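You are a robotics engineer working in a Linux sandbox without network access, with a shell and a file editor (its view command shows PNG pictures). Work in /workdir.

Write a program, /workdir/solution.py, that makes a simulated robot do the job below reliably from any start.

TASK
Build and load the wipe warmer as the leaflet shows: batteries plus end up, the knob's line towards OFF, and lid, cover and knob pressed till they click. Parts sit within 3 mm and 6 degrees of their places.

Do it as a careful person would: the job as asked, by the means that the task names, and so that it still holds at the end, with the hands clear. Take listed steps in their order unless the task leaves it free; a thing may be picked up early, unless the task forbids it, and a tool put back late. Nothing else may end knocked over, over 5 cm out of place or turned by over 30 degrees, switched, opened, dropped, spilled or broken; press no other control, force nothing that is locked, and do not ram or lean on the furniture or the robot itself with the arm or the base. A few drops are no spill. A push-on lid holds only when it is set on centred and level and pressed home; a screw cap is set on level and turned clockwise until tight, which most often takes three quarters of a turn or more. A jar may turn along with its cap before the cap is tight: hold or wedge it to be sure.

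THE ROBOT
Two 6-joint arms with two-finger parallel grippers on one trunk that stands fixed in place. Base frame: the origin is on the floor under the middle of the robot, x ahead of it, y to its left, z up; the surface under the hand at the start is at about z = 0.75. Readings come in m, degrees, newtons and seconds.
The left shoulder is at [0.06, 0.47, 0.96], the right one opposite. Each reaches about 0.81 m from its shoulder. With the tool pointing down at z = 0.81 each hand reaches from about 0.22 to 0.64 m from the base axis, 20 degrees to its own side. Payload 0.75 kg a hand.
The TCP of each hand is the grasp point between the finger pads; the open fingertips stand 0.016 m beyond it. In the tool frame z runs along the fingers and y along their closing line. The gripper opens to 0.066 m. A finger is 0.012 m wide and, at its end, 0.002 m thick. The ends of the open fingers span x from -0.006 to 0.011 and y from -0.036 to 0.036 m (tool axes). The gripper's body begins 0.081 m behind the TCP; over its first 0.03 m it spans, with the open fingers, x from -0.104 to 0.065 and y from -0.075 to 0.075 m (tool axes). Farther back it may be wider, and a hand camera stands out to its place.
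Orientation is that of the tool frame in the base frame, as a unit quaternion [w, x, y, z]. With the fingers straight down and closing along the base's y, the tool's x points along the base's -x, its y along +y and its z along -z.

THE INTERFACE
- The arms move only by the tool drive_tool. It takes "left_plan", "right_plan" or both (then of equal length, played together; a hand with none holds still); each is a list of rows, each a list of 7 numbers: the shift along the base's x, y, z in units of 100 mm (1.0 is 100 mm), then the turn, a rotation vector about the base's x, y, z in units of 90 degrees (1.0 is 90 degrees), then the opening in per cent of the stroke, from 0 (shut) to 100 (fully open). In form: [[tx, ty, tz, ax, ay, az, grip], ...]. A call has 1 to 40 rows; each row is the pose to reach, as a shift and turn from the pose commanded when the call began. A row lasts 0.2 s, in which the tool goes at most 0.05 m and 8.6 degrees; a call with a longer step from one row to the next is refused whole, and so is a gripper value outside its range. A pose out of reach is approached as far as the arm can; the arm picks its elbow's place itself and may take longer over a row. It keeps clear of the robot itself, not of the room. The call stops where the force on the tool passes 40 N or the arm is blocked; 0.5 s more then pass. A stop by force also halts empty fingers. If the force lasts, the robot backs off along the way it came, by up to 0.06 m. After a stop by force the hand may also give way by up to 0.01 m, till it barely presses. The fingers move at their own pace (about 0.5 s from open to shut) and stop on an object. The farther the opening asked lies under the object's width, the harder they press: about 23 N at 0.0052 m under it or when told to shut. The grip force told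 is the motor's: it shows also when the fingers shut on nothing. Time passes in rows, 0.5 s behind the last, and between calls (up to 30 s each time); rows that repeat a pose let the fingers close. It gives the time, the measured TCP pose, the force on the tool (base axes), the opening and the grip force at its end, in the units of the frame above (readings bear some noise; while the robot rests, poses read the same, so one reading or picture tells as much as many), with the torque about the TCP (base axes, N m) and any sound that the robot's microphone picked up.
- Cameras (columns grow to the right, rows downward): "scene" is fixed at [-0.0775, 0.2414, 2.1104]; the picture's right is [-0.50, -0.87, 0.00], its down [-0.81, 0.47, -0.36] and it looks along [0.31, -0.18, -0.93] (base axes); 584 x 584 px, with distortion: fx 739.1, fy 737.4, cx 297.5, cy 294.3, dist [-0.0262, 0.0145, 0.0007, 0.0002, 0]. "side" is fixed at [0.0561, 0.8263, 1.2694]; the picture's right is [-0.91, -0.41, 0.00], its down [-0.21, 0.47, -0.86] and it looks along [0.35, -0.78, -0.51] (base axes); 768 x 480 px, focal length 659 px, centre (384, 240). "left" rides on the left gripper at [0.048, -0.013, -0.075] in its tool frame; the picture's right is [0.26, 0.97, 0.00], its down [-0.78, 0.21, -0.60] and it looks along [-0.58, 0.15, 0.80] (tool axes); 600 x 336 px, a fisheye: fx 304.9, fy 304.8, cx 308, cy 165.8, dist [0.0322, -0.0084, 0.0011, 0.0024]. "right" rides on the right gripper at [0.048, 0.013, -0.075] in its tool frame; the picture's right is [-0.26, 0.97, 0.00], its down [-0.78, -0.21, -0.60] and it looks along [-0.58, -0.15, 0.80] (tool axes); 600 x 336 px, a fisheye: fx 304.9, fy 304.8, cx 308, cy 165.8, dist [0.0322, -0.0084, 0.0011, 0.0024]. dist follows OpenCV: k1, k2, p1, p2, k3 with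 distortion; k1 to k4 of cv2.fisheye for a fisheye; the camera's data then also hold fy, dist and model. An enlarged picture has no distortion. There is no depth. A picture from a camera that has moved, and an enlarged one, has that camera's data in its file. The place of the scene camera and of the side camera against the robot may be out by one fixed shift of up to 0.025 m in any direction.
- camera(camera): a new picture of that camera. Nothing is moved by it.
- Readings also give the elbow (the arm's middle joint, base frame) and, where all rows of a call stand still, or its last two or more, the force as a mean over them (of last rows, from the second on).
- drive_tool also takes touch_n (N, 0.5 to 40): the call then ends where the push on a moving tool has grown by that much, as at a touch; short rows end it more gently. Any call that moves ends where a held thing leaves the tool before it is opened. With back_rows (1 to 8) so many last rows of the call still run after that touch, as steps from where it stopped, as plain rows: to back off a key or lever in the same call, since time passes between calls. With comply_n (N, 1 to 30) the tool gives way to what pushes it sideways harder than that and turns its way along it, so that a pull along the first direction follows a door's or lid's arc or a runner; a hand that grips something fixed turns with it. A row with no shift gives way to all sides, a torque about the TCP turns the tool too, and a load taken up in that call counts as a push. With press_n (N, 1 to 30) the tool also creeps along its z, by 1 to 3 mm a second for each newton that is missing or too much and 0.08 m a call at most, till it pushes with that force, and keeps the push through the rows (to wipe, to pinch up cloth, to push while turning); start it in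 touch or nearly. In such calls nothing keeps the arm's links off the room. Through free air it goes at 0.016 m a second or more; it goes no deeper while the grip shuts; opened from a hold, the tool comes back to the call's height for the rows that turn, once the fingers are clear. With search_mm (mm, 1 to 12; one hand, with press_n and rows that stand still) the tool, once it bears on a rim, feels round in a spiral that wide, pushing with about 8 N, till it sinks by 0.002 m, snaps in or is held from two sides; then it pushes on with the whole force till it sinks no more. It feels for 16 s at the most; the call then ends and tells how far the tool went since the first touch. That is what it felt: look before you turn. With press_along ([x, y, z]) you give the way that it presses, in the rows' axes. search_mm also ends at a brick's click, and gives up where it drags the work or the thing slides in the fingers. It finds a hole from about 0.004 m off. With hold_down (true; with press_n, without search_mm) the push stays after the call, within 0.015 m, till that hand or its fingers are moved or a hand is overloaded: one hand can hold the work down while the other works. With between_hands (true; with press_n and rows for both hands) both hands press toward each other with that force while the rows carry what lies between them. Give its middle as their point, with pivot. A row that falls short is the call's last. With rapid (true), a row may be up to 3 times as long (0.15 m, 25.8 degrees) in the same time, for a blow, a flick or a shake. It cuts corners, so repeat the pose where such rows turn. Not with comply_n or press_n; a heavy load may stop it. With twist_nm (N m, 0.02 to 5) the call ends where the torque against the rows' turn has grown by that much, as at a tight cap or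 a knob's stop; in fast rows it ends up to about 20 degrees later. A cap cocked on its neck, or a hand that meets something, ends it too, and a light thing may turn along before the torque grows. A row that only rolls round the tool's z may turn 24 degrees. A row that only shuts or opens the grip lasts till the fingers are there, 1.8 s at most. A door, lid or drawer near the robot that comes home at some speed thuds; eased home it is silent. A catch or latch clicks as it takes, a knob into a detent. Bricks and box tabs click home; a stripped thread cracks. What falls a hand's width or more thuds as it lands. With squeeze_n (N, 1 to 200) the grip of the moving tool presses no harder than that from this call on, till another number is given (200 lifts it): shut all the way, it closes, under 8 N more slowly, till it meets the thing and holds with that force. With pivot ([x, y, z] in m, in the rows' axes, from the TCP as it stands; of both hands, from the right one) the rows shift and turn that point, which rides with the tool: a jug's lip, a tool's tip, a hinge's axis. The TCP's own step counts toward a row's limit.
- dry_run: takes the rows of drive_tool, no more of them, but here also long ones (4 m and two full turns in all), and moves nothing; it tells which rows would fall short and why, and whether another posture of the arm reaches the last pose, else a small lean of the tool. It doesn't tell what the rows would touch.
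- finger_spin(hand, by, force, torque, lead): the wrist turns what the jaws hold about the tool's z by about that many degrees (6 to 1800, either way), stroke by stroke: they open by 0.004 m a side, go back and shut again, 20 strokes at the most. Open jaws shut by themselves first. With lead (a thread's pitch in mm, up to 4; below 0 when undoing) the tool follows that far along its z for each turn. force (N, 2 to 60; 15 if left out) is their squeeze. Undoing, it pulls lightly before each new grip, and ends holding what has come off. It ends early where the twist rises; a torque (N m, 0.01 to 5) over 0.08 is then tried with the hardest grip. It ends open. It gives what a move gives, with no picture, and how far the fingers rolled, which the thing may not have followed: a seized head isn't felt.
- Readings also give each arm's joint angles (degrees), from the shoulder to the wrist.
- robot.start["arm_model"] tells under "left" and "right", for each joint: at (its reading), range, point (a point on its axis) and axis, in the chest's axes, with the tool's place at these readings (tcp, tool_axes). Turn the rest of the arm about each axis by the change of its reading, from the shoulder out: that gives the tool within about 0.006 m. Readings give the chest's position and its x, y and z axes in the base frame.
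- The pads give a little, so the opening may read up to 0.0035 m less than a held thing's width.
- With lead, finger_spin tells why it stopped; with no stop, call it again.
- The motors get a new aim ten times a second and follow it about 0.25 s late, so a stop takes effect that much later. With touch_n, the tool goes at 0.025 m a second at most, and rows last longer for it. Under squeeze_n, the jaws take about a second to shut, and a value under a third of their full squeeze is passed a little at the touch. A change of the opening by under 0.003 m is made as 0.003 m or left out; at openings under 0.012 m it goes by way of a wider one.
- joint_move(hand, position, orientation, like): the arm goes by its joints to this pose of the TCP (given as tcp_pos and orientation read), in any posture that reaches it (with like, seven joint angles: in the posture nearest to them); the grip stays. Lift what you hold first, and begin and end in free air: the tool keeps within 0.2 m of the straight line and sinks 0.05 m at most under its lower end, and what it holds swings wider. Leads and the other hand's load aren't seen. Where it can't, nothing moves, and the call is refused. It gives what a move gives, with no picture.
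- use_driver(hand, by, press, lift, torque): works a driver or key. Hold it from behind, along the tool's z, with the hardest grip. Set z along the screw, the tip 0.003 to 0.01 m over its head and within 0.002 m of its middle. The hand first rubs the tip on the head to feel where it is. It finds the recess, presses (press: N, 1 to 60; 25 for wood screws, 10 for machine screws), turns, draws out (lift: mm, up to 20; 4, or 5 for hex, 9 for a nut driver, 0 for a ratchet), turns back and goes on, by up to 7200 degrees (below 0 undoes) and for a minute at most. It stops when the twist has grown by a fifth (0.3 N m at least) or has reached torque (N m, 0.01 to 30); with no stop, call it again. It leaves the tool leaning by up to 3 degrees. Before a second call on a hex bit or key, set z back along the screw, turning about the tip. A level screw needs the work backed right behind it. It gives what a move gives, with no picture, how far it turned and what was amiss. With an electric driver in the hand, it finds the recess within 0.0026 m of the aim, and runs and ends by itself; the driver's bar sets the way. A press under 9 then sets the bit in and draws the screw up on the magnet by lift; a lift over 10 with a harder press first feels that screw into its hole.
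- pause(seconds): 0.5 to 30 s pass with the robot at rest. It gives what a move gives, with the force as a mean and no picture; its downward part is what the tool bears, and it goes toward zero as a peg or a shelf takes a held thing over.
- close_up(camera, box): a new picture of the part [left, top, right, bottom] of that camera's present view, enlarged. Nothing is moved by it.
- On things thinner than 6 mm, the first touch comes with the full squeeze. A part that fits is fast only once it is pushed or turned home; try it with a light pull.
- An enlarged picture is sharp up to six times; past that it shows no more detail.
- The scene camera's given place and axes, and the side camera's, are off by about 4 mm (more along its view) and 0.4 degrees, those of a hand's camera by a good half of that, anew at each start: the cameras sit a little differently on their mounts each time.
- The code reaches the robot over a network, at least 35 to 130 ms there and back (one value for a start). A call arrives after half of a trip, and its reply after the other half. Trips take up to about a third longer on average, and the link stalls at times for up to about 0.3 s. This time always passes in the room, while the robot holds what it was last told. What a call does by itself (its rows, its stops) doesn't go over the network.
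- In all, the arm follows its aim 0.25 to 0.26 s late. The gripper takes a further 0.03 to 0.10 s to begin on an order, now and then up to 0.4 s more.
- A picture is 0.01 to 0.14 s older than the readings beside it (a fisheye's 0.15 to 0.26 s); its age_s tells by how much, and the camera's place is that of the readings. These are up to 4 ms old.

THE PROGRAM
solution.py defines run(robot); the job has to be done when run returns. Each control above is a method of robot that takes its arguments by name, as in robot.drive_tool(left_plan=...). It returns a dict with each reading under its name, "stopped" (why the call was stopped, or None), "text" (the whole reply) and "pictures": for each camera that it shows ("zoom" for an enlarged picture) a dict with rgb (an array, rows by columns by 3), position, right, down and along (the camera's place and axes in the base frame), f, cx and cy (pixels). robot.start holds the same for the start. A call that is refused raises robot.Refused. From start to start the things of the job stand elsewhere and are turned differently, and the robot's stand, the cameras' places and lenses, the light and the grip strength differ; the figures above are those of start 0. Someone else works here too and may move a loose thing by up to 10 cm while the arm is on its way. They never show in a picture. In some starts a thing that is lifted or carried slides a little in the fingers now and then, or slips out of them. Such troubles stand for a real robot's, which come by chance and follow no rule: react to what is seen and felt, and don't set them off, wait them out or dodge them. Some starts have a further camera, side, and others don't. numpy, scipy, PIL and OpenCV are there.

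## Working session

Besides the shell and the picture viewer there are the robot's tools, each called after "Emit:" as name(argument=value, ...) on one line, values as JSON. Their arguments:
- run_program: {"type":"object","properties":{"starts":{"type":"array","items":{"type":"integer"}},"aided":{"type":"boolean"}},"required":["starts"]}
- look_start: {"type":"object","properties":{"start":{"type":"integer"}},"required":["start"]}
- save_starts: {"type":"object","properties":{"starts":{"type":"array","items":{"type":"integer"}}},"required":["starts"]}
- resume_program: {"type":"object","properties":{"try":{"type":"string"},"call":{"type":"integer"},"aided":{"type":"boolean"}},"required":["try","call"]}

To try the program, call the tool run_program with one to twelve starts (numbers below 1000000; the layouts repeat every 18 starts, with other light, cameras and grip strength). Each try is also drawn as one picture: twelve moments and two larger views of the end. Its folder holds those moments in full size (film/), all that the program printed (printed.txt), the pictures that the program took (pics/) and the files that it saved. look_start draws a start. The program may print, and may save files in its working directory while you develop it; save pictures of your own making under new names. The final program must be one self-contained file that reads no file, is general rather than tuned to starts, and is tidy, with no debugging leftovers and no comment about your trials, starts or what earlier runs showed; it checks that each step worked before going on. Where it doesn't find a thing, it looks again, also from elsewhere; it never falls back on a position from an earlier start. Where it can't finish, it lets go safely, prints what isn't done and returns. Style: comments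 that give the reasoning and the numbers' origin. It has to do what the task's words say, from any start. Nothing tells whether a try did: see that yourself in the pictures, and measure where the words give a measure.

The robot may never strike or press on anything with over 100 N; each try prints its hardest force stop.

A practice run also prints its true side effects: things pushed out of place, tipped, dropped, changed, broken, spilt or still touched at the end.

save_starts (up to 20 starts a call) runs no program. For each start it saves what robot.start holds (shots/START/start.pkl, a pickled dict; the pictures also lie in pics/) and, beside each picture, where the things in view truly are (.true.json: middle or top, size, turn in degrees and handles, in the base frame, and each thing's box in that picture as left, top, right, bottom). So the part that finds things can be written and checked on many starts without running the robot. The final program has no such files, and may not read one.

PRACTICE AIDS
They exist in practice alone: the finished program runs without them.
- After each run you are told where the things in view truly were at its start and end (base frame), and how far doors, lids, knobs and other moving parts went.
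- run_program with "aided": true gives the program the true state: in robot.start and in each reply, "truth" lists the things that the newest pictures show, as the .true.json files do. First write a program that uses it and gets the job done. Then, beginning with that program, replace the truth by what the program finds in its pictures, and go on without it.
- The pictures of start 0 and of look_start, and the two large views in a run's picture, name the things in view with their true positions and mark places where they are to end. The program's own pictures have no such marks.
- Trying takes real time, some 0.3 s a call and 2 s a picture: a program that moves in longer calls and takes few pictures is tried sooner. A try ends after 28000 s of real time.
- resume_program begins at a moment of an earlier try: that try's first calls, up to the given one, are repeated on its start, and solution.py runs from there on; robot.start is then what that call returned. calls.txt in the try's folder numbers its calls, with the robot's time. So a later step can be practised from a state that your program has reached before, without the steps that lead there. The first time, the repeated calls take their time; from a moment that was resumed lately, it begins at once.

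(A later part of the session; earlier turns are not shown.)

Emit:
run_program(starts=[72,73,75,76,77,78,79,82,83,84,85,89], aided=true)

```text
start 72: the program ran to its end; ended at 767 s after 320 calls; force stops 0; side effects: none; picture: runs/015_start72/film.png
truly, at the start (base frame, m): warmer housing middle [0.378, 0.006, 0.788], turned 6.0 degrees; heater plate middle [0.353, 0.368, 0.767], turned -93.0 degrees; twin tub middle [0.473, 0.359, 0.776], turned 89.0 degrees; wipe stack middle [0.345, 0.236, 0.769], turned -93.0 degrees; press plate middle [0.288, -0.33, 0.761], turned -98.0 degrees; wipe stack middle [0.485, 0.228, 0.769], turned -93.0 degrees; press plate middle [0.426, -0.35, 0.761], turned -98.0 degrees; battery middle [0.281, -0.139, 0.779], turned -98.0 degrees; battery middle [0.345, -0.148, 0.779], turned -98.0 degrees; warmer lid middle [0.448, -0.216, 0.77], turned -98.0 degrees; battery cover middle [0.301, -0.204, 0.764], turned -98.0 degrees; heat knob middle [0.292, -0.267, 0.763], turned -98.0 degrees; parts tray middle [0.37, -0.253, 0.757], turned -98.0 degrees; wet wipe middle [0.659, -0.288, 0.759], its own corners [[0.671, -0.269, 0.756], [0.707, -0.249, 0.753], [0.607, -0.331, 0.772], [0.615, -0.344, 0.75]], 27% lying open; navy bottle lid middle [0.77, -0.374, 0.922], turned to -0.0 degrees (shut 0.0, open 150.0); parts tray middle [0.42, 0.314, 0.757], turned -93.0 degrees
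truly, at the end (base frame, m): warmer housing middle [0.341, -0.027, 0.788], turned -5.0 degrees; heater plate middle [0.303, -0.024, 0.771], turned 175.0 degrees; twin tub middle [0.303, -0.025, 0.784], turned -5.0 degrees; wipe stack middle [0.337, -0.027, 0.781], turned 175.0 degrees; press plate middle [0.339, -0.027, 0.803], turned -5.0 degrees; wipe stack middle [0.268, -0.021, 0.781], turned 175.0 degrees; press plate middle [0.269, -0.021, 0.803], turned -5.0 degrees; battery middle [0.281, -0.139, 0.779], turned -98.0 degrees; battery middle [0.417, -0.029, 0.803], turned -112.0 degrees; warmer lid middle [0.303, -0.024, 0.824], turned -5.0 degrees; battery cover middle [0.301, -0.204, 0.764], turned -98.0 degrees; heat knob middle [0.292, -0.267, 0.763], turned -98.0 degrees
truly, parts that move: navy bottle lid turns from 0 (shut) to 150 (open) degrees: -0 at the start, -0 to -0 on the way, -0 at the end; navy bottle lid turns from 0 (shut) to 150 (open) degrees: -0 at the start, -0 to -0 on the way, -0 at the end; navy bottle lid turns from 0 (shut) to 150 (open) degrees: -0 at the start, -0 to -0 on the way, -0 at the end; yellow bottle lid turns from 0 (shut) to 150 (open) degrees: -0 at the start, -0 to -0 on the way, -0 at the end
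Lid, attempt 1: stopped in row 3 (left hand): the arm was blocked; the commanded pose is now the measured one
Battery, attempt 1: the battery is not where it was expected
Battery, attempt 2: the battery is not where it was expected
Battery, attempt 3: the battery is not where it was expected
Battery, attempt 1: the battery is not where it was expected
Battery, attempt 2: the battery is not where it was expected
Battery, attempt 3: the battery is not where it was expected
Battery, attempt 4: the battery is not where it was expected
Battery, attempt 5: the battery is not where it was expected
Not done, these are not in: battery, battery cover, knob

start 73: the program ran to its end; ended at 660 s after 344 calls; force stops 0; side effects: none; picture: runs/015_start73/film.png
truly, at the start (base frame, m): warmer housing middle [0.411, 0.016, 0.788], turned 108.0 degrees; heater plate middle [0.305, 0.369, 0.767], turned -90.0 degrees; twin tub middle [0.445, 0.368, 0.776], turned -90.0 degrees; wipe stack middle [0.305, 0.237, 0.769], turned -90.0 degrees; press plate middle [0.315, -0.377, 0.761], turned -92.0 degrees; wipe stack middle [0.445, 0.236, 0.769], turned -90.0 degrees; press plate middle [0.454, -0.382, 0.761], turned -92.0 degrees; battery middle [0.287, -0.188, 0.779], turned -92.0 degrees; battery middle [0.352, -0.19, 0.779], turned -92.0 degrees; warmer lid middle [0.462, -0.246, 0.77], turned -92.0 degrees; battery cover middle [0.314, -0.251, 0.764], turned -92.0 degrees; heat knob middle [0.312, -0.314, 0.763], turned -92.0 degrees; parts tray middle [0.375, 0.319, 0.757], turned -90.0 degrees; parts tray middle [0.388, -0.292, 0.757], turned -92.0 degrees; wipe warmer leaflet middle [0.646, 0.025, 0.883], turned -88.0 degrees
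truly, at the end (base frame, m): warmer housing middle [0.336, 0.018, 0.788], turned 175.0 degrees; heater plate middle [0.374, 0.014, 0.771], turned 175.0 degrees; twin tub middle [0.373, 0.014, 0.784], turned 175.0 degrees; wipe stack middle [0.339, 0.017, 0.781], turned 175.0 degrees; press plate middle [0.339, 0.018, 0.803], turned -5.0 degrees; wipe stack middle [0.407, 0.013, 0.781], turned 175.0 degrees; press plate middle [0.408, 0.012, 0.803], turned -5.0 degrees; battery middle [0.261, 0.02, 0.803], turned -85.0 degrees; battery middle [0.258, -0.01, 0.803], turned -67.0 degrees; warmer lid middle [0.374, 0.015, 0.824], turned -5.0 degrees; battery cover middle [0.259, 0.005, 0.824], turned -5.0 degrees; heat knob middle [0.264, 0.061, 0.823], turned 173.0 degrees
truly, parts that move: yellow bottle lid turns from 0 (shut) to 150 (open) degrees: -0 at the start, -0 to -0 on the way, -0 at the end
Battery, attempt 1: the battery is not where it was expected
The wipe warmer is built and loaded.

start 75: the program ran to its end; ended at 612 s after 257 calls; force stops 0; side effects: none; picture: runs/015_start75/film.png
truly, at the start (base frame, m): warmer housing middle [0.374, 0.049, 0.788], turned 114.0 degrees; heater plate middle [0.264, 0.38, 0.767], turned -83.0 degrees; twin tub middle [0.403, 0.396, 0.776], turned -83.0 degrees; wipe stack middle [0.279, 0.249, 0.769], turned -83.0 degrees; press plate middle [0.334, -0.327, 0.761], turned -84.0 degrees; wipe stack middle [0.418, 0.265, 0.769], turned -83.0 degrees; press plate middle [0.473, -0.311, 0.761], turned -84.0 degrees; battery middle [0.278, -0.144, 0.779], turned -84.0 degrees; battery middle [0.343, -0.137, 0.779], turned -84.0 degrees; warmer lid middle [0.46, -0.176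, 0.77], turned -84.0 degrees; battery cover middle [0.315, -0.202, 0.764], turned -84.0 degrees; heat knob middle [0.322, -0.265, 0.763], turned -84.0 degrees; parts tray middle [0.394, -0.231, 0.757], turned -84.0 degrees; parts tray middle [0.339, 0.339, 0.757], turned -83.0 degrees; wipe warmer leaflet middle [0.622, 0.069, 0.883], turned -83.0 degrees; wet wipe middle [0.678, -0.212, 0.759], its own corners [[0.688, -0.192, 0.756], [0.72, -0.165, 0.753], [0.635, -0.264, 0.772], [0.645, -0.275, 0.75]], 27% lying open
truly, at the end (base frame, m): warmer housing middle [0.322, 0.039, 0.788], turned 130.0 degrees; heater plate middle [0.346, 0.009, 0.771], turned -50.0 degrees; twin tub middle [0.345, 0.01, 0.784], turned -50.0 degrees; wipe stack middle [0.323, 0.036, 0.781], turned 130.0 degrees; press plate middle [0.323, 0.036, 0.803], turned -50.0 degrees; wipe stack middle [0.367, -0.016, 0.781], turned 130.0 degrees; press plate middle [0.367, -0.017, 0.803], turned -50.0 degrees; battery middle [0.278, -0.144, 0.779], turned -84.0 degrees; battery middle [0.343, -0.137, 0.779], turned -84.0 degrees; warmer lid middle [0.346, 0.01, 0.824], turned -50.0 degrees; battery cover middle [0.315, -0.202, 0.764], turned -84.0 degrees; heat knob middle [0.322, -0.265, 0.763], turned -84.0 degrees
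truly, parts that move: navy bottle lid turns from 0 (shut) to 150 (open) degrees: -0 at the start, -0 to -0 on the way, -0 at the end; yellow bottle lid turns from 0 (shut) to 150 (open) degrees: -0 at the start, -0 to -0 on the way, -0 at the end
Battery, attempt 1: the battery is not where it was expected
Battery, attempt 2: the battery is not where it was expected
Battery, attempt 3: the battery is not where it was expected
Battery, attempt 4: the battery is not where it was expected
Battery, attempt 5: the battery is not where it was expected
Not done, these are not in: battery, battery, battery cover, knob

start 76: the program ran to its end; ended at 672 s after 306 calls; force stops 0; side effects: none; picture: runs/015_start76/film.png
truly, at the start (base frame, m): warmer housing middle [0.44, -0.064, 0.788], turned 8.0 degrees; heater plate middle [0.486, 0.306, 0.767], turned -106.0 degrees; twin tub middle [0.621, 0.267, 0.776], turned -106.0 degrees; wipe stack middle [0.45, 0.179, 0.769], turned -106.0 degrees; press plate middle [0.302, -0.447, 0.761], turned -107.0 degrees; wipe stack middle [0.585, 0.14, 0.769], turned -106.0 degrees; press plate middle [0.435, -0.488, 0.761], turned -107.0 degrees; battery middle [0.324, -0.257, 0.779], turned -107.0 degrees; battery middle [0.386, -0.276, 0.779], turned -107.0 degrees; warmer lid middle [0.477, -0.359, 0.77], turned -107.0 degrees; battery cover middle [0.334, -0.325, 0.764], turned -107.0 degrees; heat knob middle [0.315, -0.385, 0.763], turned -107.0 degrees; parts tray middle [0.394, -0.384, 0.757], turned -107.0 degrees; parts tray middle [0.54, 0.239, 0.757], turned -106.0 degrees; wipe warmer leaflet middle [0.722, -0.143, 0.883], turned -104.0 degrees
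truly, at the end (base frame, m): warmer housing middle [0.414, -0.129, 0.788], turned -4.0 degrees; heater plate middle [0.376, -0.127, 0.771], turned 176.0 degrees; twin tub middle [0.375, -0.127, 0.784], turned 176.0 degrees; wipe stack middle [0.341, -0.125, 0.781], turned 176.0 degrees; press plate middle [0.411, -0.13, 0.803], turned -4.0 degrees; wipe stack middle [0.41, -0.13, 0.781], turned 176.0 degrees; press plate middle [0.341, -0.125, 0.803], turned -4.0 degrees; battery middle [0.324, -0.257, 0.779], turned -107.0 degrees; battery middle [0.489, -0.129, 0.803], turned -128.0 degrees; warmer lid middle [0.376, -0.126, 0.824], turned -4.0 degrees; battery cover middle [0.334, -0.325, 0.764], turned -107.0 degrees; heat knob middle [0.315, -0.385, 0.763], turned -107.0 degrees
truly, parts that move: yellow bottle lid turns from 0 (shut) to 150 (open) degrees: -0 at the start, -0 to -0 on the way, -0 at the end; cream bottle lid turns from 0 (shut) to 150 (open) degrees: -0 at the start, -0 to -0 on the way, -0 at the end
Battery, attempt 1: the battery is not where it was expected
Battery, attempt 2: the battery is not where it was expected
Battery, attempt 3: the battery is not where it was expected
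Battery, attempt 4: the battery is not where it was expected
Battery, attempt 5: the battery is not where it was expected
Not done, these are not in: battery, battery cover, knob

start 77: the program ran to its end; ended at 597 s after 275 calls; force stops 0; side effects: none; picture: runs/015_start77/film.png
truly, at the start (base frame, m): warmer housing middle [0.482, -0.053, 0.788], turned -69.0 degrees; heater plate middle [0.455, 0.295, 0.767], turned -100.0 degrees; twin tub middle [0.592, 0.271, 0.776], turned -100.0 degrees; wipe stack middle [0.432, 0.165, 0.769], turned -100.0 degrees; press plate middle [0.328, -0.411, 0.761], turned -100.0 degrees; wipe stack middle [0.57, 0.141, 0.769], turned -100.0 degrees; press plate middle [0.466, -0.434, 0.761], turned -100.0 degrees; battery middle [0.325, -0.22, 0.779], turned -100.0 degrees; battery middle [0.389, -0.231, 0.779], turned -100.0 degrees; warmer lid middle [0.491, -0.301, 0.77], turned -100.0 degrees; battery cover middle [0.344, -0.286, 0.764], turned -100.0 degrees; heat knob middle [0.334, -0.348, 0.763], turned -100.0 degrees; parts tray middle [0.412, -0.336, 0.757], turned -100.0 degrees; parts tray middle [0.515, 0.234, 0.757], turned -100.0 degrees; wipe warmer leaflet middle [0.71, -0.104, 0.883], turned -100.0 degrees; wet wipe middle [0.685, -0.39, 0.759], its own corners [[0.7, -0.373, 0.756], [0.738, -0.357, 0.753], [0.629, -0.427, 0.772], [0.636, -0.441, 0.75]], 27% lying open
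truly, at the end (base frame, m): warmer housing middle [0.39, -0.037, 0.788], turned -99.0 degrees; heater plate middle [0.396, 0.0, 0.771], turned -99.0 degrees; twin tub middle [0.395, 0.0, 0.784], turned -98.0 degrees; wipe stack middle [0.4, 0.035, 0.781], turned -98.0 degrees; press plate middle [0.391, -0.034, 0.803], turned -98.0 degrees; wipe stack middle [0.39, -0.035, 0.781], turned -98.0 degrees; press plate middle [0.4, 0.036, 0.803], turned -98.0 degrees; battery middle [0.325, -0.22, 0.779], turned -100.0 degrees; battery middle [0.389, -0.231, 0.779], turned -100.0 degrees; warmer lid middle [0.395, 0.0, 0.824], turned -99.0 degrees; battery cover middle [0.344, -0.286, 0.764], turned -100.0 degrees; heat knob middle [0.334, -0.348, 0.763], turned -100.0 degrees
truly, parts that move: yellow bottle lid turns from 0 (shut) to 150 (open) degrees: -0 at the start, -0 to -0 on the way, -0 at the end; cream bottle lid turns from 0 (shut) to 150 (open) degrees: -0 at the start, -0 to -0 on the way, -0 at the end
Battery, attempt 1: the battery is not where it was expected
Battery, attempt 2: the battery is not where it was expected
Battery, attempt 3: the battery is not where it was expected
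Battery, attempt 4: the battery is not where it was expected
Battery, attempt 5: the battery is not where it was expected
Not done, these are not in: battery, battery, battery cover, knob

start 78: the program ran to its end; ended at 724 s after 374 calls; force stops 0; side effects: none; picture: runs/015_start78/film.png
truly, at the start (base frame, m): warmer housing middle [0.458, -0.042, 0.788], turned -131.0 degrees; heater plate middle [0.425, 0.327, 0.767], turned -99.0 degrees; twin tub middle [0.563, 0.306, 0.776], turned -99.0 degrees; wipe stack middle [0.405, 0.196, 0.769], turned -99.0 degrees; press plate middle [0.287, -0.415, 0.761], turned -102.0 degrees; wipe stack middle [0.544, 0.175, 0.769], turned -99.0 degrees; press plate middle [0.424, -0.444, 0.761], turned -102.0 degrees; battery middle [0.293, -0.223, 0.779], turned -102.0 degrees; battery middle [0.356, -0.237, 0.779], turned -102.0 degrees; warmer lid middle [0.455, -0.311, 0.77], turned -102.0 degrees; battery cover middle [0.309, -0.29, 0.764], turned -102.0 degrees; heat knob middle [0.296, -0.352, 0.763], turned -102.0 degrees; parts tray middle [0.374, -0.343, 0.757], turned -102.0 degrees; parts tray middle [0.487, 0.267, 0.757], turned -99.0 degrees; wipe warmer leaflet middle [0.694, -0.065, 0.883], turned -99.0 degrees; wet wipe middle [0.666, -0.356, 0.759], its own corners [[0.681, -0.339, 0.756], [0.719, -0.322, 0.753], [0.611, -0.394, 0.772], [0.617, -0.408, 0.75]], 27% lying open
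truly, at the end (base frame, m): warmer housing middle [0.343, -0.026, 0.788], turned -96.0 degrees; heater plate middle [0.348, 0.011, 0.771], turned -96.0 degrees; twin tub middle [0.347, 0.011, 0.784], turned -96.0 degrees; wipe stack middle [0.351, 0.047, 0.781], turned -96.0 degrees; press plate middle [0.345, -0.023, 0.803], turned -97.0 degrees; wipe stack middle [0.343, -0.023, 0.781], turned -96.0 degrees; press plate middle [0.352, 0.047, 0.803], turned -96.0 degrees; battery middle [0.37, -0.105, 0.803], turned -123.0 degrees; battery middle [0.34, -0.102, 0.803], turned -86.0 degrees; warmer lid middle [0.347, 0.011, 0.824], turned -96.0 degrees; battery cover middle [0.355, -0.103, 0.824], turned -97.0 degrees; heat knob middle [0.299, -0.097, 0.823], turned -102.0 degrees
truly, parts that move: yellow bottle lid turns from 0 (shut) to 150 (open) degrees: -0 at the start, -0 to -0 on the way, -0 at the end; cream bottle lid turns from 0 (shut) to 150 (open) degrees: -0 at the start, -0 to -0 on the way, -0 at the end
Wipe stack, attempt 1: the wipe stack is not where it was expected
Press plate, attempt 1: stopped in row 7 (right hand): the held thing left the tool; the commanded pose is now the measured one
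The wipe warmer is built and loaded.

start 79: the program ran to its end; ended at 704 s after 328 calls; force stops 0; side effects: none; picture: runs/015_start79/film.png
truly, at the start (base frame, m): warmer housing middle [0.345, 0.128, 0.788], turned 61.0 degrees; heater plate middle [0.242, 0.45, 0.767], turned -78.0 degrees; twin tub middle [0.379, 0.48, 0.776], turned -78.0 degrees; wipe stack middle [0.27, 0.321, 0.769], turned -78.0 degrees; press plate middle [0.4, -0.307, 0.761], turned -77.0 degrees; wipe stack middle [0.407, 0.351, 0.769], turned -78.0 degrees; press plate middle [0.536, -0.276, 0.761], turned -77.0 degrees; battery middle [0.324, -0.132, 0.779], turned -77.0 degrees; battery middle [0.387, -0.117, 0.779], turned -77.0 degrees; warmer lid middle [0.508, -0.143, 0.77], turned -77.0 degrees; battery cover middle [0.367, -0.186, 0.764], turned -77.0 degrees; heat knob middle [0.381, -0.247, 0.763], turned -77.0 degrees; parts tray middle [0.448, -0.206, 0.757], turned -77.0 degrees; wipe warmer leaflet middle [0.63, 0.177, 0.883], turned -78.0 degrees; parts tray middle [0.321, 0.416, 0.757], turned -78.0 degrees; yellow bottle lid middle [0.753, 0.261, 0.907], turned to -0.0 degrees (shut 0.0, open 150.0)
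truly, at the end (base frame, m): warmer housing middle [0.324, 0.042, 0.788], turned -70.0 degrees; heater plate middle [0.311, 0.078, 0.771], turned 110.0 degrees; twin tub middle [0.311, 0.079, 0.784], turned 110.0 degrees; wipe stack middle [0.324, 0.046, 0.781], turned 111.0 degrees; press plate middle [0.298, 0.111, 0.803], turned 110.0 degrees; wipe stack middle [0.298, 0.111, 0.781], turned 111.0 degrees; press plate middle [0.322, 0.046, 0.803], turned -70.0 degrees; battery middle [0.324, -0.132, 0.779], turned -77.0 degrees; battery middle [0.355, -0.026, 0.803], turned -70.0 degrees; warmer lid middle [0.311, 0.078, 0.824], turned -70.0 degrees; battery cover middle [0.367, -0.185, 0.764], turned -77.0 degrees; heat knob middle [0.381, -0.247, 0.763], turned -77.0 degrees
truly, parts that move: yellow bottle lid turns from 0 (shut) to 150 (open) degrees: -0 at the start, -0 to -0 on the way, -0 at the end
Battery, attempt 1: the battery is not where it was expected
Battery, attempt 2: the battery is not where it was expected
Battery, attempt 3: the battery is not where it was expected
Battery, attempt 4: the battery is not where it was expected
Battery, attempt 5: the battery is not where it was expected
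Not done, these are not in: battery, battery cover, knob

start 82: the program ran to its end; ended at 630 s after 318 calls; force stops 0; side effects: none; picture: runs/015_start82/film.png
truly, at the start (base frame, m): warmer housing middle [0.459, 0.107, 0.788], turned -172.0 degrees; heater plate middle [0.362, 0.433, 0.767], turned -82.0 degrees; twin tub middle [0.501, 0.452, 0.776], turned -82.0 degrees; wipe stack middle [0.38, 0.302, 0.769], turned -82.0 degrees; press plate middle [0.458, -0.298, 0.761], turned -82.0 degrees; wipe stack middle [0.518, 0.321, 0.769], turned -82.0 degrees; press plate middle [0.596, -0.278, 0.761], turned -82.0 degrees; battery middle [0.396, -0.117, 0.779], turned -82.0 degrees; battery middle [0.46, -0.108, 0.779], turned -82.0 degrees; warmer lid middle [0.579, -0.143, 0.77], turned -82.0 degrees; battery cover middle [0.435, -0.175, 0.764], turned -82.0 degrees; heat knob middle [0.444, -0.237, 0.763], turned -82.0 degrees; parts tray middle [0.514, -0.201, 0.757], turned -82.0 degrees; parts tray middle [0.438, 0.393, 0.757], turned -82.0 degrees; wipe warmer leaflet middle [0.726, 0.129, 0.883], turned -82.0 degrees
truly, at the end (base frame, m): warmer housing middle [0.452, 0.0, 0.788], turned -172.0 degrees; heater plate middle [0.49, 0.006, 0.771], turned -173.0 degrees; twin tub middle [0.49, 0.006, 0.784], turned -172.0 degrees; wipe stack middle [0.456, 0.002, 0.781], turned -173.0 degrees; press plate middle [0.525, 0.01, 0.803], turned 8.0 degrees; wipe stack middle [0.524, 0.012, 0.781], turned -172.0 degrees; press plate middle [0.456, 0.002, 0.803], turned -172.0 degrees; battery middle [0.378, -0.014, 0.803], turned -69.0 degrees; battery middle [0.382, -0.044, 0.803], turned -52.0 degrees; warmer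 lid middle [0.489, 0.005, 0.824], turned 8.0 degrees; battery cover middle [0.38, -0.029, 0.824], turned 7.0 degrees; heat knob middle [0.373, 0.026, 0.823], turned -173.0 degrees
truly, parts that move: yellow bottle lid turns from 0 (shut) to 150 (open) degrees: -0 at the start, -0 to -0 on the way, -0 at the end; cream bottle lid turns from 0 (shut) to 150 (open) degrees: -0 at the start, -0 to -0 on the way, -0 at the end
The wipe warmer is built and loaded.

start 83: the program ran to its end; ended at 689 s after 352 calls; force stops 0; side effects: none; picture: runs/015_start83/film.png
truly, at the start (base frame, m): warmer housing middle [0.466, -0.035, 0.788], turned -121.0 degrees; heater plate middle [0.423, 0.34, 0.767], turned -99.0 degrees; twin tub middle [0.561, 0.318, 0.776], turned -99.0 degrees; wipe stack middle [0.402, 0.21, 0.769], turned -99.0 degrees; press plate middle [0.284, -0.416, 0.761], turned -102.0 degrees; wipe stack middle [0.54, 0.188, 0.769], turned -99.0 degrees; press plate middle [0.421, -0.446, 0.761], turned -102.0 degrees; battery middle [0.29, -0.225, 0.779], turned -102.0 degrees; battery middle [0.353, -0.239, 0.779], turned -102.0 degrees; warmer lid middle [0.452, -0.313, 0.77], turned -102.0 degrees; battery cover middle [0.306, -0.292, 0.764], turned -102.0 degrees; heat knob middle [0.293, -0.354, 0.763], turned -102.0 degrees; parts tray middle [0.371, -0.345, 0.757], turned -102.0 degrees; parts tray middle [0.484, 0.28, 0.757], turned -99.0 degrees; wet wipe middle [0.661, -0.343, 0.759], its own corners [[0.675, -0.326, 0.756], [0.713, -0.309, 0.753], [0.605, -0.381, 0.772], [0.612, -0.395, 0.75]], 27% lying open; wipe warmer leaflet middle [0.683, -0.056, 0.883], turned -99.0 degrees
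truly, at the end (base frame, m): warmer housing middle [0.367, -0.029, 0.788], turned -89.0 degrees; heater plate middle [0.367, 0.009, 0.771], turned -89.0 degrees; twin tub middle [0.367, 0.01, 0.784], turned -89.0 degrees; wipe stack middle [0.365, 0.045, 0.781], turned -89.0 degrees; press plate middle [0.367, -0.024, 0.803], turned -89.0 degrees; wipe stack middle [0.368, -0.026, 0.781], turned -88.0 degrees; press plate middle [0.366, 0.045, 0.803], turned -89.0 degrees; battery middle [0.404, -0.103, 0.803], turned -158.0 degrees; battery middle [0.374, -0.103, 0.803], turned -66.0 degrees; warmer lid middle [0.366, 0.009, 0.824], turned -89.0 degrees; battery cover middle [0.389, -0.103, 0.824], turned -89.0 degrees; heat knob middle [0.333, -0.104, 0.823], turned -89.0 degrees
truly, parts that move: navy bottle lid turns from 0 (shut) to 150 (open) degrees: -0 at the start, -0 to -0 on the way, -0 at the end; navy bottle lid turns from 0 (shut) to 150 (open) degrees: -0 at the start, -0 to -0 on the way, -0 at the end; yellow bottle lid turns from 0 (shut) to 150 (open) degrees: -0 at the start, -0 to -0 on the way, -0 at the end; cream bottle lid turns from 0 (shut) to 150 (open) degrees: -0 at the start, -0 to -0 on the way, -0 at the end; navy bottle lid turns from 0 (shut) to 150 (open) degrees: -0 at the start, -0 to -0 on the way, -0 at the end
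Battery, attempt 1: the battery is not where it was expected
Battery, attempt 2: the battery is not where it was expected
Battery, attempt 3: the battery is not where it was expected
The wipe warmer is built and loaded.

start 84: the program ran to its end; ended at 658 s after 285 calls; force stops 0; side effects: none; picture: runs/015_start84/film.png
truly, at the start (base frame, m): warmer housing middle [0.449, 0.006, 0.788], turned -25.0 degrees; heater plate middle [0.431, 0.318, 0.767], turned -98.0 degrees; twin tub middle [0.57, 0.299, 0.776], turned -98.0 degrees; wipe stack middle [0.413, 0.187, 0.769], turned -98.0 degrees; press plate middle [0.303, -0.454, 0.761], turned -101.0 degrees; wipe stack middle [0.552, 0.168, 0.769], turned -98.0 degrees; press plate middle [0.441, -0.481, 0.761], turned -101.0 degrees; battery middle [0.304, -0.263, 0.779], turned -101.0 degrees; battery middle [0.368, -0.275, 0.779], turned -101.0 degrees; warmer lid middle [0.468, -0.347, 0.77], turned -101.0 degrees; battery cover middle [0.322, -0.33, 0.764], turned -101.0 degrees; heat knob middle [0.31, -0.392, 0.763], turned -101.0 degrees; parts tray middle [0.388, -0.381, 0.757], turned -101.0 degrees; wet wipe middle [0.684, -0.359, 0.759], its own corners [[0.698, -0.342, 0.756], [0.736, -0.324, 0.753], [0.63, -0.398, 0.772], [0.636, -0.412, 0.75]], 27% lying open; navy bottle lid middle [0.789, -0.454, 0.922], turned to -0.0 degrees (shut 0.0, open 150.0); parts tray middle [0.494, 0.259, 0.757], turned -98.0 degrees
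truly, at the end (base frame, m): warmer housing middle [0.41, -0.037, 0.788], turned -38.0 degrees; heater plate middle [0.381, -0.013, 0.771], turned 142.0 degrees; twin tub middle [0.38, -0.015, 0.784], turned 142.0 degrees; wipe stack middle [0.353, 0.008, 0.781], turned 142.0 degrees; press plate middle [0.408, -0.035, 0.803], turned -38.0 degrees; wipe stack middle [0.408, -0.035, 0.781], turned 142.0 degrees; press plate middle [0.353, 0.007, 0.803], turned -38.0 degrees; battery middle [0.304, -0.263, 0.779], turned -101.0 degrees; battery middle [0.473, -0.079, 0.803], turned -78.0 degrees; warmer lid middle [0.38, -0.014, 0.824], turned -38.0 degrees; battery cover middle [0.322, -0.33, 0.764], turned -101.0 degrees; heat knob middle [0.31, -0.392, 0.763], turned -101.0 degrees
truly, parts that move: navy bottle lid turns from 0 (shut) to 150 (open) degrees: -0 at the start, -0 to -0 on the way, -0 at the end; navy bottle lid turns from 0 (shut) to 150 (open) degrees: -0 at the start, -0 to -0 on the way, -0 at the end; navy bottle lid turns from 0 (shut) to 150 (open) degrees: -0 at the start, -0 to -0 on the way, -0 at the end; yellow bottle lid turns from 0 (shut) to 150 (open) degrees: -0 at the start, -0 to -0 on the way, -0 at the end
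Battery, attempt 1: the battery is not where it was expected
Battery, attempt 2: the battery is not where it was expected
Battery, attempt 3: the battery is not where it was expected
Battery, attempt 4: the battery is not where it was expected
Battery, attempt 5: the battery is not where it was expected
Not done, these are not in: battery, battery cover, knob

start 85: the program ran to its end; ended at 554 s after 295 calls; force stops 0; side effects: none; picture: runs/015_start85/film.png
truly, at the start (base frame, m): warmer housing middle [0.404, -0.032, 0.788], turned -94.0 degrees; heater plate middle [0.401, 0.319, 0.767], turned -95.0 degrees; twin tub middle [0.541, 0.305, 0.776], turned -95.0 degrees; wipe stack middle [0.389, 0.187, 0.769], turned -95.0 degrees; press plate middle [0.303, -0.428, 0.761], turned -98.0 degrees; wipe stack middle [0.528, 0.174, 0.769], turned -95.0 degrees; press plate middle [0.442, -0.447, 0.761], turned -98.0 degrees; battery middle [0.295, -0.237, 0.779], turned -98.0 degrees; battery middle [0.359, -0.246, 0.779], turned -98.0 degrees; warmer lid middle [0.463, -0.313, 0.77], turned -98.0 degrees; battery cover middle [0.316, -0.302, 0.764], turned -98.0 degrees; heat knob middle [0.307, -0.365, 0.763], turned -98.0 degrees; parts tray middle [0.466, 0.262, 0.757], turned -95.0 degrees; parts tray middle [0.385, -0.35, 0.757], turned -98.0 degrees; wipe warmer leaflet middle [0.686, -0.06, 0.883], turned -95.0 degrees
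truly, at the end (base frame, m): warmer housing middle [0.404, -0.032, 0.788], turned -94.0 degrees; heater plate middle [0.407, 0.006, 0.771], turned -94.0 degrees; twin tub middle [0.407, 0.005, 0.784], turned -94.0 degrees; wipe stack middle [0.41, 0.041, 0.781], turned -94.0 degrees; press plate middle [0.404, -0.029, 0.803], turned -94.0 degrees; wipe stack middle [0.404, -0.03, 0.781], turned -94.0 degrees; press plate middle [0.409, 0.04, 0.803], turned -94.0 degrees; battery middle [0.433, -0.109, 0.803], turned -108.0 degrees; battery middle [0.403, -0.107, 0.803], turned -71.0 degrees; warmer lid middle [0.407, 0.006, 0.824], turned -94.0 degrees; battery cover middle [0.418, -0.108, 0.824], turned -94.0 degrees; heat knob middle [0.362, -0.104, 0.823], turned -98.0 degrees
truly, parts that move: yellow bottle lid turns from 0 (shut) to 150 (open) degrees: -0 at the start, -0 to -0 on the way, -0 at the end
The wipe warmer is built and loaded.

start 89: the program ran to its end; ended at 644 s after 345 calls; force stops 0; side effects: none; picture: runs/015_start89/film.png
truly, at the start (base frame, m): warmer housing middle [0.41, 0.1, 0.788], turned -78.0 degrees; heater plate middle [0.314, 0.409, 0.767], turned -80.0 degrees; twin tub middle [0.452, 0.432, 0.776], turned -80.0 degrees; wipe stack middle [0.337, 0.278, 0.769], turned -80.0 degrees; press plate middle [0.425, -0.354, 0.761], turned -79.0 degrees; wipe stack middle [0.475, 0.302, 0.769], turned -80.0 degrees; press plate middle [0.563, -0.328, 0.761], turned -79.0 degrees; battery middle [0.356, -0.176, 0.779], turned -79.0 degrees; battery middle [0.42, -0.164, 0.779], turned -79.0 degrees; warmer lid middle [0.54, -0.194, 0.77], turned -79.0 degrees; battery cover middle [0.397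, -0.231, 0.764], turned -79.0 degrees; heat knob middle [0.409, -0.293, 0.763], turned -79.0 degrees; parts tray middle [0.478, -0.254, 0.757], turned -79.0 degrees; parts tray middle [0.392, 0.371, 0.757], turned -80.0 degrees; wipe warmer leaflet middle [0.689, 0.118, 0.883], turned -80.0 degrees
truly, at the end (base frame, m): warmer housing middle [0.339, -0.015, 0.788], turned -83.0 degrees; heater plate middle [0.333, 0.023, 0.771], turned -83.0 degrees; twin tub middle [0.334, 0.023, 0.784], turned -83.0 degrees; wipe stack middle [0.338, -0.01, 0.781], turned -83.0 degrees; press plate middle [0.338, -0.01, 0.803], turned -83.0 degrees; wipe stack middle [0.33, 0.059, 0.781], turned -83.0 degrees; press plate middle [0.33, 0.059, 0.803], turned -83.0 degrees; battery middle [0.353, -0.088, 0.803], turned -60.0 degrees; battery middle [0.383, -0.085, 0.803], turned -94.0 degrees; warmer lid middle [0.334, 0.023, 0.824], turned -83.0 degrees; battery cover middle [0.368, -0.087, 0.824], turned -83.0 degrees; heat knob middle [0.312, -0.094, 0.823], turned -83.0 degrees
truly, parts that move: yellow bottle lid turns from 0 (shut) to 150 (open) degrees: -0 at the start, -0 to -0 on the way, -0 at the end
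Wipe stack, attempt 1: the wipe stack is not where it was expected
The wipe warmer is built and loaded.
```

```bash
cd /workdir && echo "== start75 battery"; awk '/===== battery/{f=1} f' runs/015_start75/log.txt | head -14 | cut -c1-200; echo "== pre-close scores by kind"; for d in runs/014_* runs/015_*; do awk '/=====/{k=$4" "$5; n=0} / part /{n++; if(n==2) printf "%s:%s ", substr(k,1,9), $5}' $d/log.txt; echo; done | tr ' ' '_' | sed 's/\(0\.[0-9]*\)_/\1 /g' | cut -c1-330; echo "== knob"; for s in 78 85 73; do awk '/===== knob/{f=1} f' runs/015_start$s/log.txt | cut -c1-200; done
```

```text
== start75 battery
c211 445s ===== battery right 1.11 10.00 26
c213 451s v075 part 0.93 99.59 [-0.4 0.5 0.5 -0.5 0.1 0. ]
c216 455s v076 part 0.00 115.03 [ 0.4 -0. -0.4 -0.5 0.5 -0.1]
PRINT Battery, attempt 1: the battery is not where it was expected
c219 461s v077 findh [0.97, 0.37, 0.47, 0.35]
c221 461s found [] 0.84 2 1
c221 461s ===== battery right 1.10 10.00 26
c223 488s v078 part 0.93 101.29 [ 0.3 0.5 -0.6 -0.5 0.1 0. ]
c226 492s v079 part 0.01 123.61 [ 0. -0. 0.1 -0.3 0.6 -0.1]
PRINT Battery, attempt 2: the battery is not where it was expected
c229 498s v080 findh [0.97, 0.34, 0.47, 0.28]
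c231 498s found [] 0.82 2 1
c231 498s ===== battery right 1.27 10.00 26
c233 525s v081 part 0.93 100.89 [-0.1 0.5 -0.4 -0.2 -0.1 0. ]
== pre-close scores by kind
heater_pl:0.91 twin_tub:0.75 wipe_stac:1.00_wipe_stac:0.97 press_pla:0.91 press_pla:0.95 lid_right:0.85 battery_r:0.89 battery_r:0.88 battery_c:1.00_knob_righ:0.79 
heater_pl:0.92 twin_tub:0.74 wipe_stac:1.00_wipe_stac:1.00_press_pla:0.94 press_pla:0.95 lid_right:0.82 battery_r:0.89 battery_r:0.92 battery_c:1.00_knob_righ:0.81 
heater_pl:0.92 twin_tub:0.75 wipe_stac:1.00_wipe_stac:1.00_press_pla:0.90 press_pla:0.80 lid_right:0.86 battery_r:0.82 battery_r:0.91 battery_c:1.00_knob_righ:0.74 
heater_pl:0.90 twin_tub:0.82 wipe_stac:0.99 wipe_stac:1.00_press_pla:0.88 press_pla:0.87 lid_right:0.97 battery_r:0.73 battery_r:0.74 battery_r:0.84 battery_c:0.93 knob_righ:0.74 
heater_pl:0.91 twin_tub:0.79 wipe_stac:0.98 wipe_stac:0.98 press_pla:0.92 press_pla:0.94 lid_right:0.97 battery_r:0.23 battery_r:0.65 battery_r:0.66 battery_r:0.89 battery_r:0.00 battery_r:0.00 battery_r:0.02 battery_r:0.01 battery_r:0.00 
heater_pl:0.91 twin_tub:0.76 wipe_stac:0.98 wipe_stac:0.95 press_pla:0.94 press_pla:0.89 lid_right:0.95 battery_r:0.46 battery_r:0.81 battery_r:0.88 battery_c:1.00_knob_righ:0.88 
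heater_pl:0.93 twin_tub:0.74 wipe_stac:0.98 wipe_stac:1.00_press_pla:0.88 press_pla:0.89 lid_right:0.95 battery_r:0.00 battery_r:0.01 battery_r:0.00 battery_r:0.00 battery_r:0.00 
heater_pl:0.91 twin_tub:0.74 wipe_stac:0.99 wipe_stac:0.93 press_pla:0.88 press_pla:0.89 lid_right:0.96 battery_r:0.80 battery_r:0.26 battery_r:0.27 battery_r:0.23 battery_r:0.23 battery_r:0.04 
heater_pl:0.89 twin_tub:0.75 wipe_stac:0.96 wipe_stac:0.99 press_pla:0.91 press_pla:0.86 lid_right:0.96 battery_r:0.49 battery_r:0.53 battery_r:0.52 battery_r:0.07 battery_r:0.16 
heater_pl:0.89 twin_tub:0.80 wipe_stac:0.27 wipe_stac:1.00_wipe_stac:0.93 press_pla:0.94 press_pla:0.93 press_pla:0.93 lid_right:0.96 battery_r:0.83 battery_r:0.72 battery_c:0.96 knob_righ:0.73 
heater_pl:0.92 twin_tub:0.77 wipe_stac:0.96 wipe_stac:0.91 press_pla:0.89 press_pla:0.88 lid_right:0.85 battery_r:0.83 battery_r:0.61 battery_r:0.63 battery_r:0.18 battery_r:0.14 battery_r:0.14 
heater_pl:0.91 twin_tub:0.74 wipe_stac:0.93 wipe_stac:1.00_press_pla:0.94 press_pla:0.84 lid_right:0.85 battery_r:0.79 battery_r:0.89 battery_c:0.94 knob_righ:0.77 
heater_pl:0.92 twin_tub:0.71 wipe_stac:0.99 wipe_stac:0.92 press_pla:0.94 press_pla:0.91 lid_right:0.95 battery_r:0.75 battery_r:0.40 battery_r:0.35 battery_r:0.30 battery_r:0.75 battery_c:0.97 knob_righ:0.85 
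heater_pl:0.92 twin_tub:0.78 wipe_stac:0.99 wipe_stac:0.98 press_pla:0.86 press_pla:0.87 lid_right:0.96 battery_r:0.83 battery_r:0.14 battery_r:0.15 battery_r:0.02 battery_r:0.20 battery_r:0.03 
heater_pl:0.90 twin_tub:0.81 wipe_stac:0.98 wipe_stac:0.99 press_pla:0.88 press_pla:0.88 lid_right:0.88 battery_r:0.85 battery_r:0.83 battery_c:0.97 knob_righ:0.72 
heater_pl:0.95 twin_tub:0.85 wipe_stac:0.19 wipe_stac:0.90 wipe_stac:0.91 press_pla:0.95 press_pla:0.93 lid_right:0.96 battery_r:0.91 battery_r:0.84 battery_c:0.99 knob_righ:0.80 
== knob
c350 679s ===== knob right 0.19 0.00 27
c352 684s v109 part 0.87 67.52 [-0.2 0.7 3. -0.3 -0.5 -1.7]
c354 687s v110 part 0.73 78.75 [-0.4 -0.3 -0.4 -0.5 -0.4 -0.3]
c358 695s v111 held 0.89 72.36 [-0.8 0. 1.3 0.3 0.9 4.4] 26.70
c358 695s v112 hous 0.82 209.62 [-1.1 1.2 0.7 -0.7 -0.3 0. ]
c360 698s v113 held 0.95 77.71 [-0.1 -0.1 0.2 -0. 0.2 0.6] 26.70
c360 698s v114 hous 0.81 186.58 [-0. -0.2 -0.3 0. -0.1 -0.2]
c362 703s hop 0 [ 0.8 0.3 -6.5] [1. 0.6 2.1] T[ 75.2 -36.3 69. -2. 0. ]
c363 705s down 0.07 [ 0.1 0.7 10.2] T[ 75.2 -36.3 65. -6. 0. ]
c364 707s push 10 [ 0.1 0.8 10.9] 26.70
c365 708s push 16 [ 1.7 0.7 14.3] 26.70
   !! 366 ['heard: snap']
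c366 710s push 22 [ 2.5 2.6 18.9] 26.70
c372 717s v115 hous 0.87 326.46 [-0. 0.4 0.3 0.6 -0.1 0.1]
c372 717s v116 sits 0.95 70.87 [-0.1 0.2 1.6 -0.4 -0.1 -2. ] T[ 75.2 -36.3 64. -6. 0. ]
PRINT The wipe warmer is built and loaded.
real 1075.321213722229
c268 506s ===== knob right 0.14 0.00 27
c270 511s v090 part 0.88 74.83 [-8.3 3.7 2.8 -0.4 -0.5 -2. ]
c273 516s v091 part 0.72 81.95 [-0.9 -0.1 -0.1 -0.7 -0.7 0.5]
c277 523s v092 held 0.92 81.46 [-1.2 0.1 1.3 -0.4 1.3 2.9] 26.60
c277 523s v093 hous 0.84 216.41 [-0.4 1.5 0.2 -0.7 -0.1 -0.2]
c279 526s v094 held 0.88 76.37 [-0.1 0.2 0.3 0.2 -0.1 1.5] 26.60
c279 526s v095 hous 0.85 192.35 [-0. -0.1 -0.4 0.1 -0.1 -0. ]
c283 534s hop 0 [ 0.9 -0.3 -7. ] [0.2 0. 1.5] T[ 74.8 -36.9 69. -4. 0. ]
c284 536s down 1.40 [-2.2 -4.8 10.5] T[ 74.8 -36.9 65. -4. 0. ]
c285 537s push 10 [ 1.1 0.2 11.9] 26.60
c286 539s push 16 [-0.6 -1.2 16.5] 26.60
   !! 287 ['heard: snap']
c287 540s push 22 [ 0.9 1. 19.7] 26.60
c293 547s v096 hous 0.83 308.01 [-0.3 -0.3 0.2 0.6 -0.2 0.1]
c293 547s v097 sits 0.90 70.26 [-0.1 0. 1.1 -0.2 -0.1 -0.8] T[ 74.8 -36.9 64. -4. 0. ]
PRINT The wipe warmer is built and loaded.
real 797.8959715366364
c319 612s ===== knob right 1.44 0.00 27
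c321 619s v113 part 0.85 63.41 [ 1. 1.5 -0. -0.1 0. -3.3]
c323 622s v114 part 0.88 90.00 [-0.8 -0.1 0.6 -0.1 -0.4 -2. ]
c327 632s v115 held 0.95 73.70 [ 0.8 -0.1 -1.7 -0.1 -0.3 2.4] 27.00
c327 632s v116 hous 0.90 408.47 [-0.4 -0.2 -0.2 -0.1 -0.2 -0.3]
c329 634s v117 held 0.95 74.32 [ 0. 0. -0.1 -0. 0.1 0.2] 27.00
c329 634s v118 hous 0.88 323.29 [-0.2 0.2 0.2 0.1 -0.1 0. ]
c332 639s hop 0 [-0.1 -0.2 -5.3] [0.1 0.8 1.4] T[ 75.4 -35.6 70. -2. 1. ]
c333 641s down 2.12 [1. 2.1 8.8] T[ 74.5 -36.6 65. -2. 1. ]
c334 643s push 10 [ 1.7 6.2 12. ] 27.00
c335 644s push 16 [-2.6 -4.6 15.1] 27.00
   !! 336 ['heard: snap']
c336 646s push 22 [ 2.7 6.4 20.3] 27.00
c342 653s v119 hous 0.91 465.19 [ 0.3 -0. 0. 0. -0. 0. ]
c342 653s v120 sits 0.89 66.73 [-0.1 0.4 1.6 -0. 0.2 -1.2] T[ 75.5 -36.6 64. -2. 0. ]
PRINT The wipe warmer is built and loaded.
real 999.3669092655182
```

```bash
cd /workdir && echo "== 72 lid"; grep -n -B14 -A12 "Lid, attempt" runs/015_start72/log.txt | cut -c1-250; echo "== 78"; grep -n -B6 -A12 "Press plate, attempt" runs/015_start78/log.txt | cut -c1-300;  grep -n -B4 -A5 "Wipe stack, attempt" runs/015_start78/log.txt runs/015_start89/log.txt -h | cut -c1-200
```

```text
== 72 lid
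88-c167 351s == slide left [75. 19.2 65.6] 15.00 [-40. -40. 0. 0. 0. -10.]
89-c170 372s v058 hous 0.91 704.22 [ 0.6 -0.9 0.6 -0.5 -0. -0.2]
90-c172 375s v059 hous 0.83 351.21 [-0. 0.7 -0.1 0. 0.3 -0.1]
91-c175 379s v060 hous 0.84 344.76 [ 0.4 0.3 -0.1 0.2 0. 0.9]
92-c175 379s haul 3 [386.5 -1.7] 1.80 [-21.7 -15. -5.8] -1.93 36.10 [-7.2 14.8 5.8] [-2.7 0.2 -1.7 -0.4 0.4 1.5]
93-c177 382s v061 hous 0.85 355.92 [ 0.1 0.2 0.1 -0. -0.1 0.2]
94-c177 382s haul 3 [385.7 -5.7] -0.96 [-20.9 -11.1 -3.1] -2.81 36.50 [3. 8.7 6.6] [-4.6 -0. -1. -0.8 0.3 1.5]
95-c181 385s v062 hous 0.84 350.40 [-0. 0.1 -0.3 -0.2 0. -3.7]
96-c181 385s haul 3 [366.4 -16. ] -6.18 [-1.6 -0.8 2.2] -1.84 36.10 [8.5 3.4 2.8] [-3.9 -0.4 -0.2 -1.2 0.5 0.4]
97-c183 387s v063 hous 0.84 346.15 [ 0.1 0.7 0. -0. -0. -1. ]
98-c183 387s haul 1 [366.8 -16.2] -6.08 [-22. -20.6 2.1] 0.55 35.70 [9.5 8.9 8.5] [-5.9 -0.4 0. -1.7 0.4 -1.6]
99-c185 390s v064 hous 0.84 337.99 [ 0.1 1.2 -0. -0.2 -0.2 -1. ]
100-c185 390s haul 1 [367. -16.3] -6.02 [-22.2 -20.4 2. ] 4.21 36.90 [18.7 4.1 8. ] [-7.4 -0.6 0.6 -2.8 0.1 -1.5]
101-   !! 186 ['stopped in row 3 (left hand): the arm was blocked; the commanded pose is now the measured one']
102:PRINT Lid, attempt 1: stopped in row 3 (left hand): the arm was blocked; the commanded pose is now the measured one
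103-c193 405s v065 findh [0.88, 0.58, 0.4, 0.53]
104-c195 405s found [] 0.93 2 1
105-c195 405s ===== lid right 0.08 0.00 12
106-c197 432s v066 part 0.98 321.76 [-1. 2.4 5.5 -0.2 -0.4 0.6]
107-c200 436s v067 part 0.97 254.05 [-0.8 -0.5 0.2 -0. -0.1 0. ]
108-c204 445s v068 held 0.90 228.94 [-0.1 0. -0. -0. 0.2 0.1] 11.00
109-c204 445s v069 hous 0.84 109.34 [-0.6 0.2 0. -0.1 -0.1 0.4]
110-c206 448s v070 held 0.91 232.09 [ 0. -0. 0. -0. -0. 0.] 11.00
111-c206 448s v071 hous 0.83 116.25 [-0. 0. 0.3 0. -0. 0. ]
112-c212 458s hop 0 [-0.3 0.4 -4.9] [-1.1 -2.1 3.4] T[-38.1 -0.3 59. 0. 1. ]
113-c213 460s down 0.67 [ 0.7 -0.4 7.4] T[-38.1 -0.3 59. 0. 0. ]
114-c214 461s push 10 [ 0.4 -0.9 12.4] 11.00
== 78
106-c187 382s v064 hous 0.91 492.46 [ 0.3 0.1 0.1 0.1 -0.2 -0.1]
107-c187 382s v065 sits 0.96 98.94 [ 1.3 0.9 -0.1 -0.1 0.9 0.1] T[-72.5 1.4 46. 0. 0. ]
108-c187 382s ===== press plate right 0.18 0.00 44
109-c189 389s v066 part 0.95 190.59 [ 1.5 -2.3 0.1 -0.2 -0.4 0. ]
110-c191 392s v067 part 0.93 179.44 [-0.9 0.1 0.3 -0.1 0.3 0.1]
111-   !! 193 ['stopped in row 7 (right hand): the held thing left the tool; the commanded pose is now the measured one']
112:PRINT Press plate, attempt 1: stopped in row 7 (right hand): the held thing left the tool; the commanded pose is now the measured one
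113-c199 406s v068 findh [0.87, 0.49, 0.45, 0.51]
114-c201 406s found [] 0.90 2 1
115-c201 406s ===== press plate right 0.18 0.00 44
116-c203 432s v069 part 0.95 192.62 [ 1.5 -2.2 0.4 -0.2 -0.4 -0.1]
117-c207 438s v070 part 0.93 180.35 [-0.7 -0.2 0.1 -0. 0.1 0. ]
118-c213 449s far 0.82 0.81 [-0.4 -0.1 -0.1 -0.3 0.7 -0.2]
119-c213 449s v071 held 0.82 133.19 [-0.4 -0.1 -0.1 -0.5 0.6 -0.3] 43.40
120-c213 449s v072 hous 0.87 499.33 [-0.5 -0.7 -0.4 -0. -0.1 0.2]
121-c215 452s v073 held 0.90 145.65 [ 0.2 0. -0.3 -0.3 -0.4 -0.1] 43.40
122-c215 452s v074 hous 0.86 480.94 [ 0. -0. 0.1 0.1 0.1 -0. ]
123-c221 463s hop 0 [ 0.2 -0.4 -7.7] [0. 0.1 0.7] T[-2.1 0.8 47. -1. 1. ] [-72.5 1.4 46. 0. 0. ]
124-c222 464s down 0.47 [-3.5 -5.3 6.8] T[-3.1 0.7 46. -1. 0. ] [-73.5 1.3 46. 0. 0. ]
64-c111 224s v038 sits 0.85 359.86 [-0.9 -0.7 0.9 -0.4 -1.2 0. ] T[-36.3 1.2 12. 0. 0. ]
65-c111 224s ===== wipe stack left 0.68 0.00 53
66-c113 229s v039 part 1.00 112.82 [-2.3 -1.2 2.8 -0.2 -0.5 0. ]
67-c115 232s v040 part 0.27 30.13 [-4.2 -2.6 -3.1 0.2 0.1 6.1]
68:PRINT Wipe stack, attempt 1: the wipe stack is not where it was expected
69-c118 239s v041 findh [0.87, 0.5, 0.39, 0.41]
70-c120 239s found [] 0.88 2 1
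71-c120 239s ===== wipe stack left 0.67 0.00 53
72-c122 263s v042 part 1.00 112.52 [-2.8 -1. 3.4 -0.2 -0.4 -0.1]
73-c124 266s v043 part 1.00 113.45 [-0.3 -0.2 -0. -0.2 0.1 0.2]
--
40-c70 165s v025 sits 0.86 340.59 [-0.1 -0.1 0. -0.5 0.5 0. ] T[-37.9 -0.1 12. 0. 0. ]
41-c70 165s ===== wipe stack left 0.70 0.00 53
42-c72 171s v026 part 1.00 114.87 [-1.2 -0.3 1.1 0. -0.7 0.2]
43-c74 174s v027 part 0.19 27.53 [-3.3 2.9 -2.3 -0. 0. -0.4]
44:PRINT Wipe stack, attempt 1: the wipe stack is not where it was expected
45-c77 180s v028 findh [0.86, 0.37, 0.49, 0.49]
46-c79 180s found [] 0.90 2 1
47-c79 180s ===== wipe stack left 0.69 0.00 53
48-c81 209s v029 part 1.00 114.67 [-1.6 -0.1 1. 0.1 -0.7 0.3]
49-c83 212s v030 part 0.90 109.09 [-0.1 -0.6 -0. 0.1 -0.7 0.1]
```

```bash
cd /workdir && ls runs/015_start78/pics | tail -12; python3 - <<'E'
import cv2,numpy as np
def crop(f,x,y,h):
    i=cv2.imread(f); return cv2.resize(i[y-h:y+h,x-h:x+h],(500,500),interpolation=cv2.INTER_CUBIC)
ims=[crop('runs/015_start75/v076_part.jpg',300,370,150),crop('runs/015_start78/v040_part.jpg',300,300,299),crop('runs/015_start78/v113_held.jpg',310,370,80)]
ims2=[crop('runs/015_start78/v116_sits.jpg',300,300,299),crop('runs/015_start85/v094_held.jpg',310,370,80),crop('runs/015_start85/v091_part.jpg',310,370,80)]
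cv2.imwrite('tmp/a.png',cv2.vconcat([cv2.hconcat(ims),cv2.hconcat(ims2)]))
E
```

```text
395_zoom.json
395_zoom.png
397_zoom.json
397_zoom.png
401_zoom.json
401_zoom.png
403_zoom.json
403_zoom.png
416_zoom.json
416_zoom.png
418_zoom.json
418_zoom.png
```

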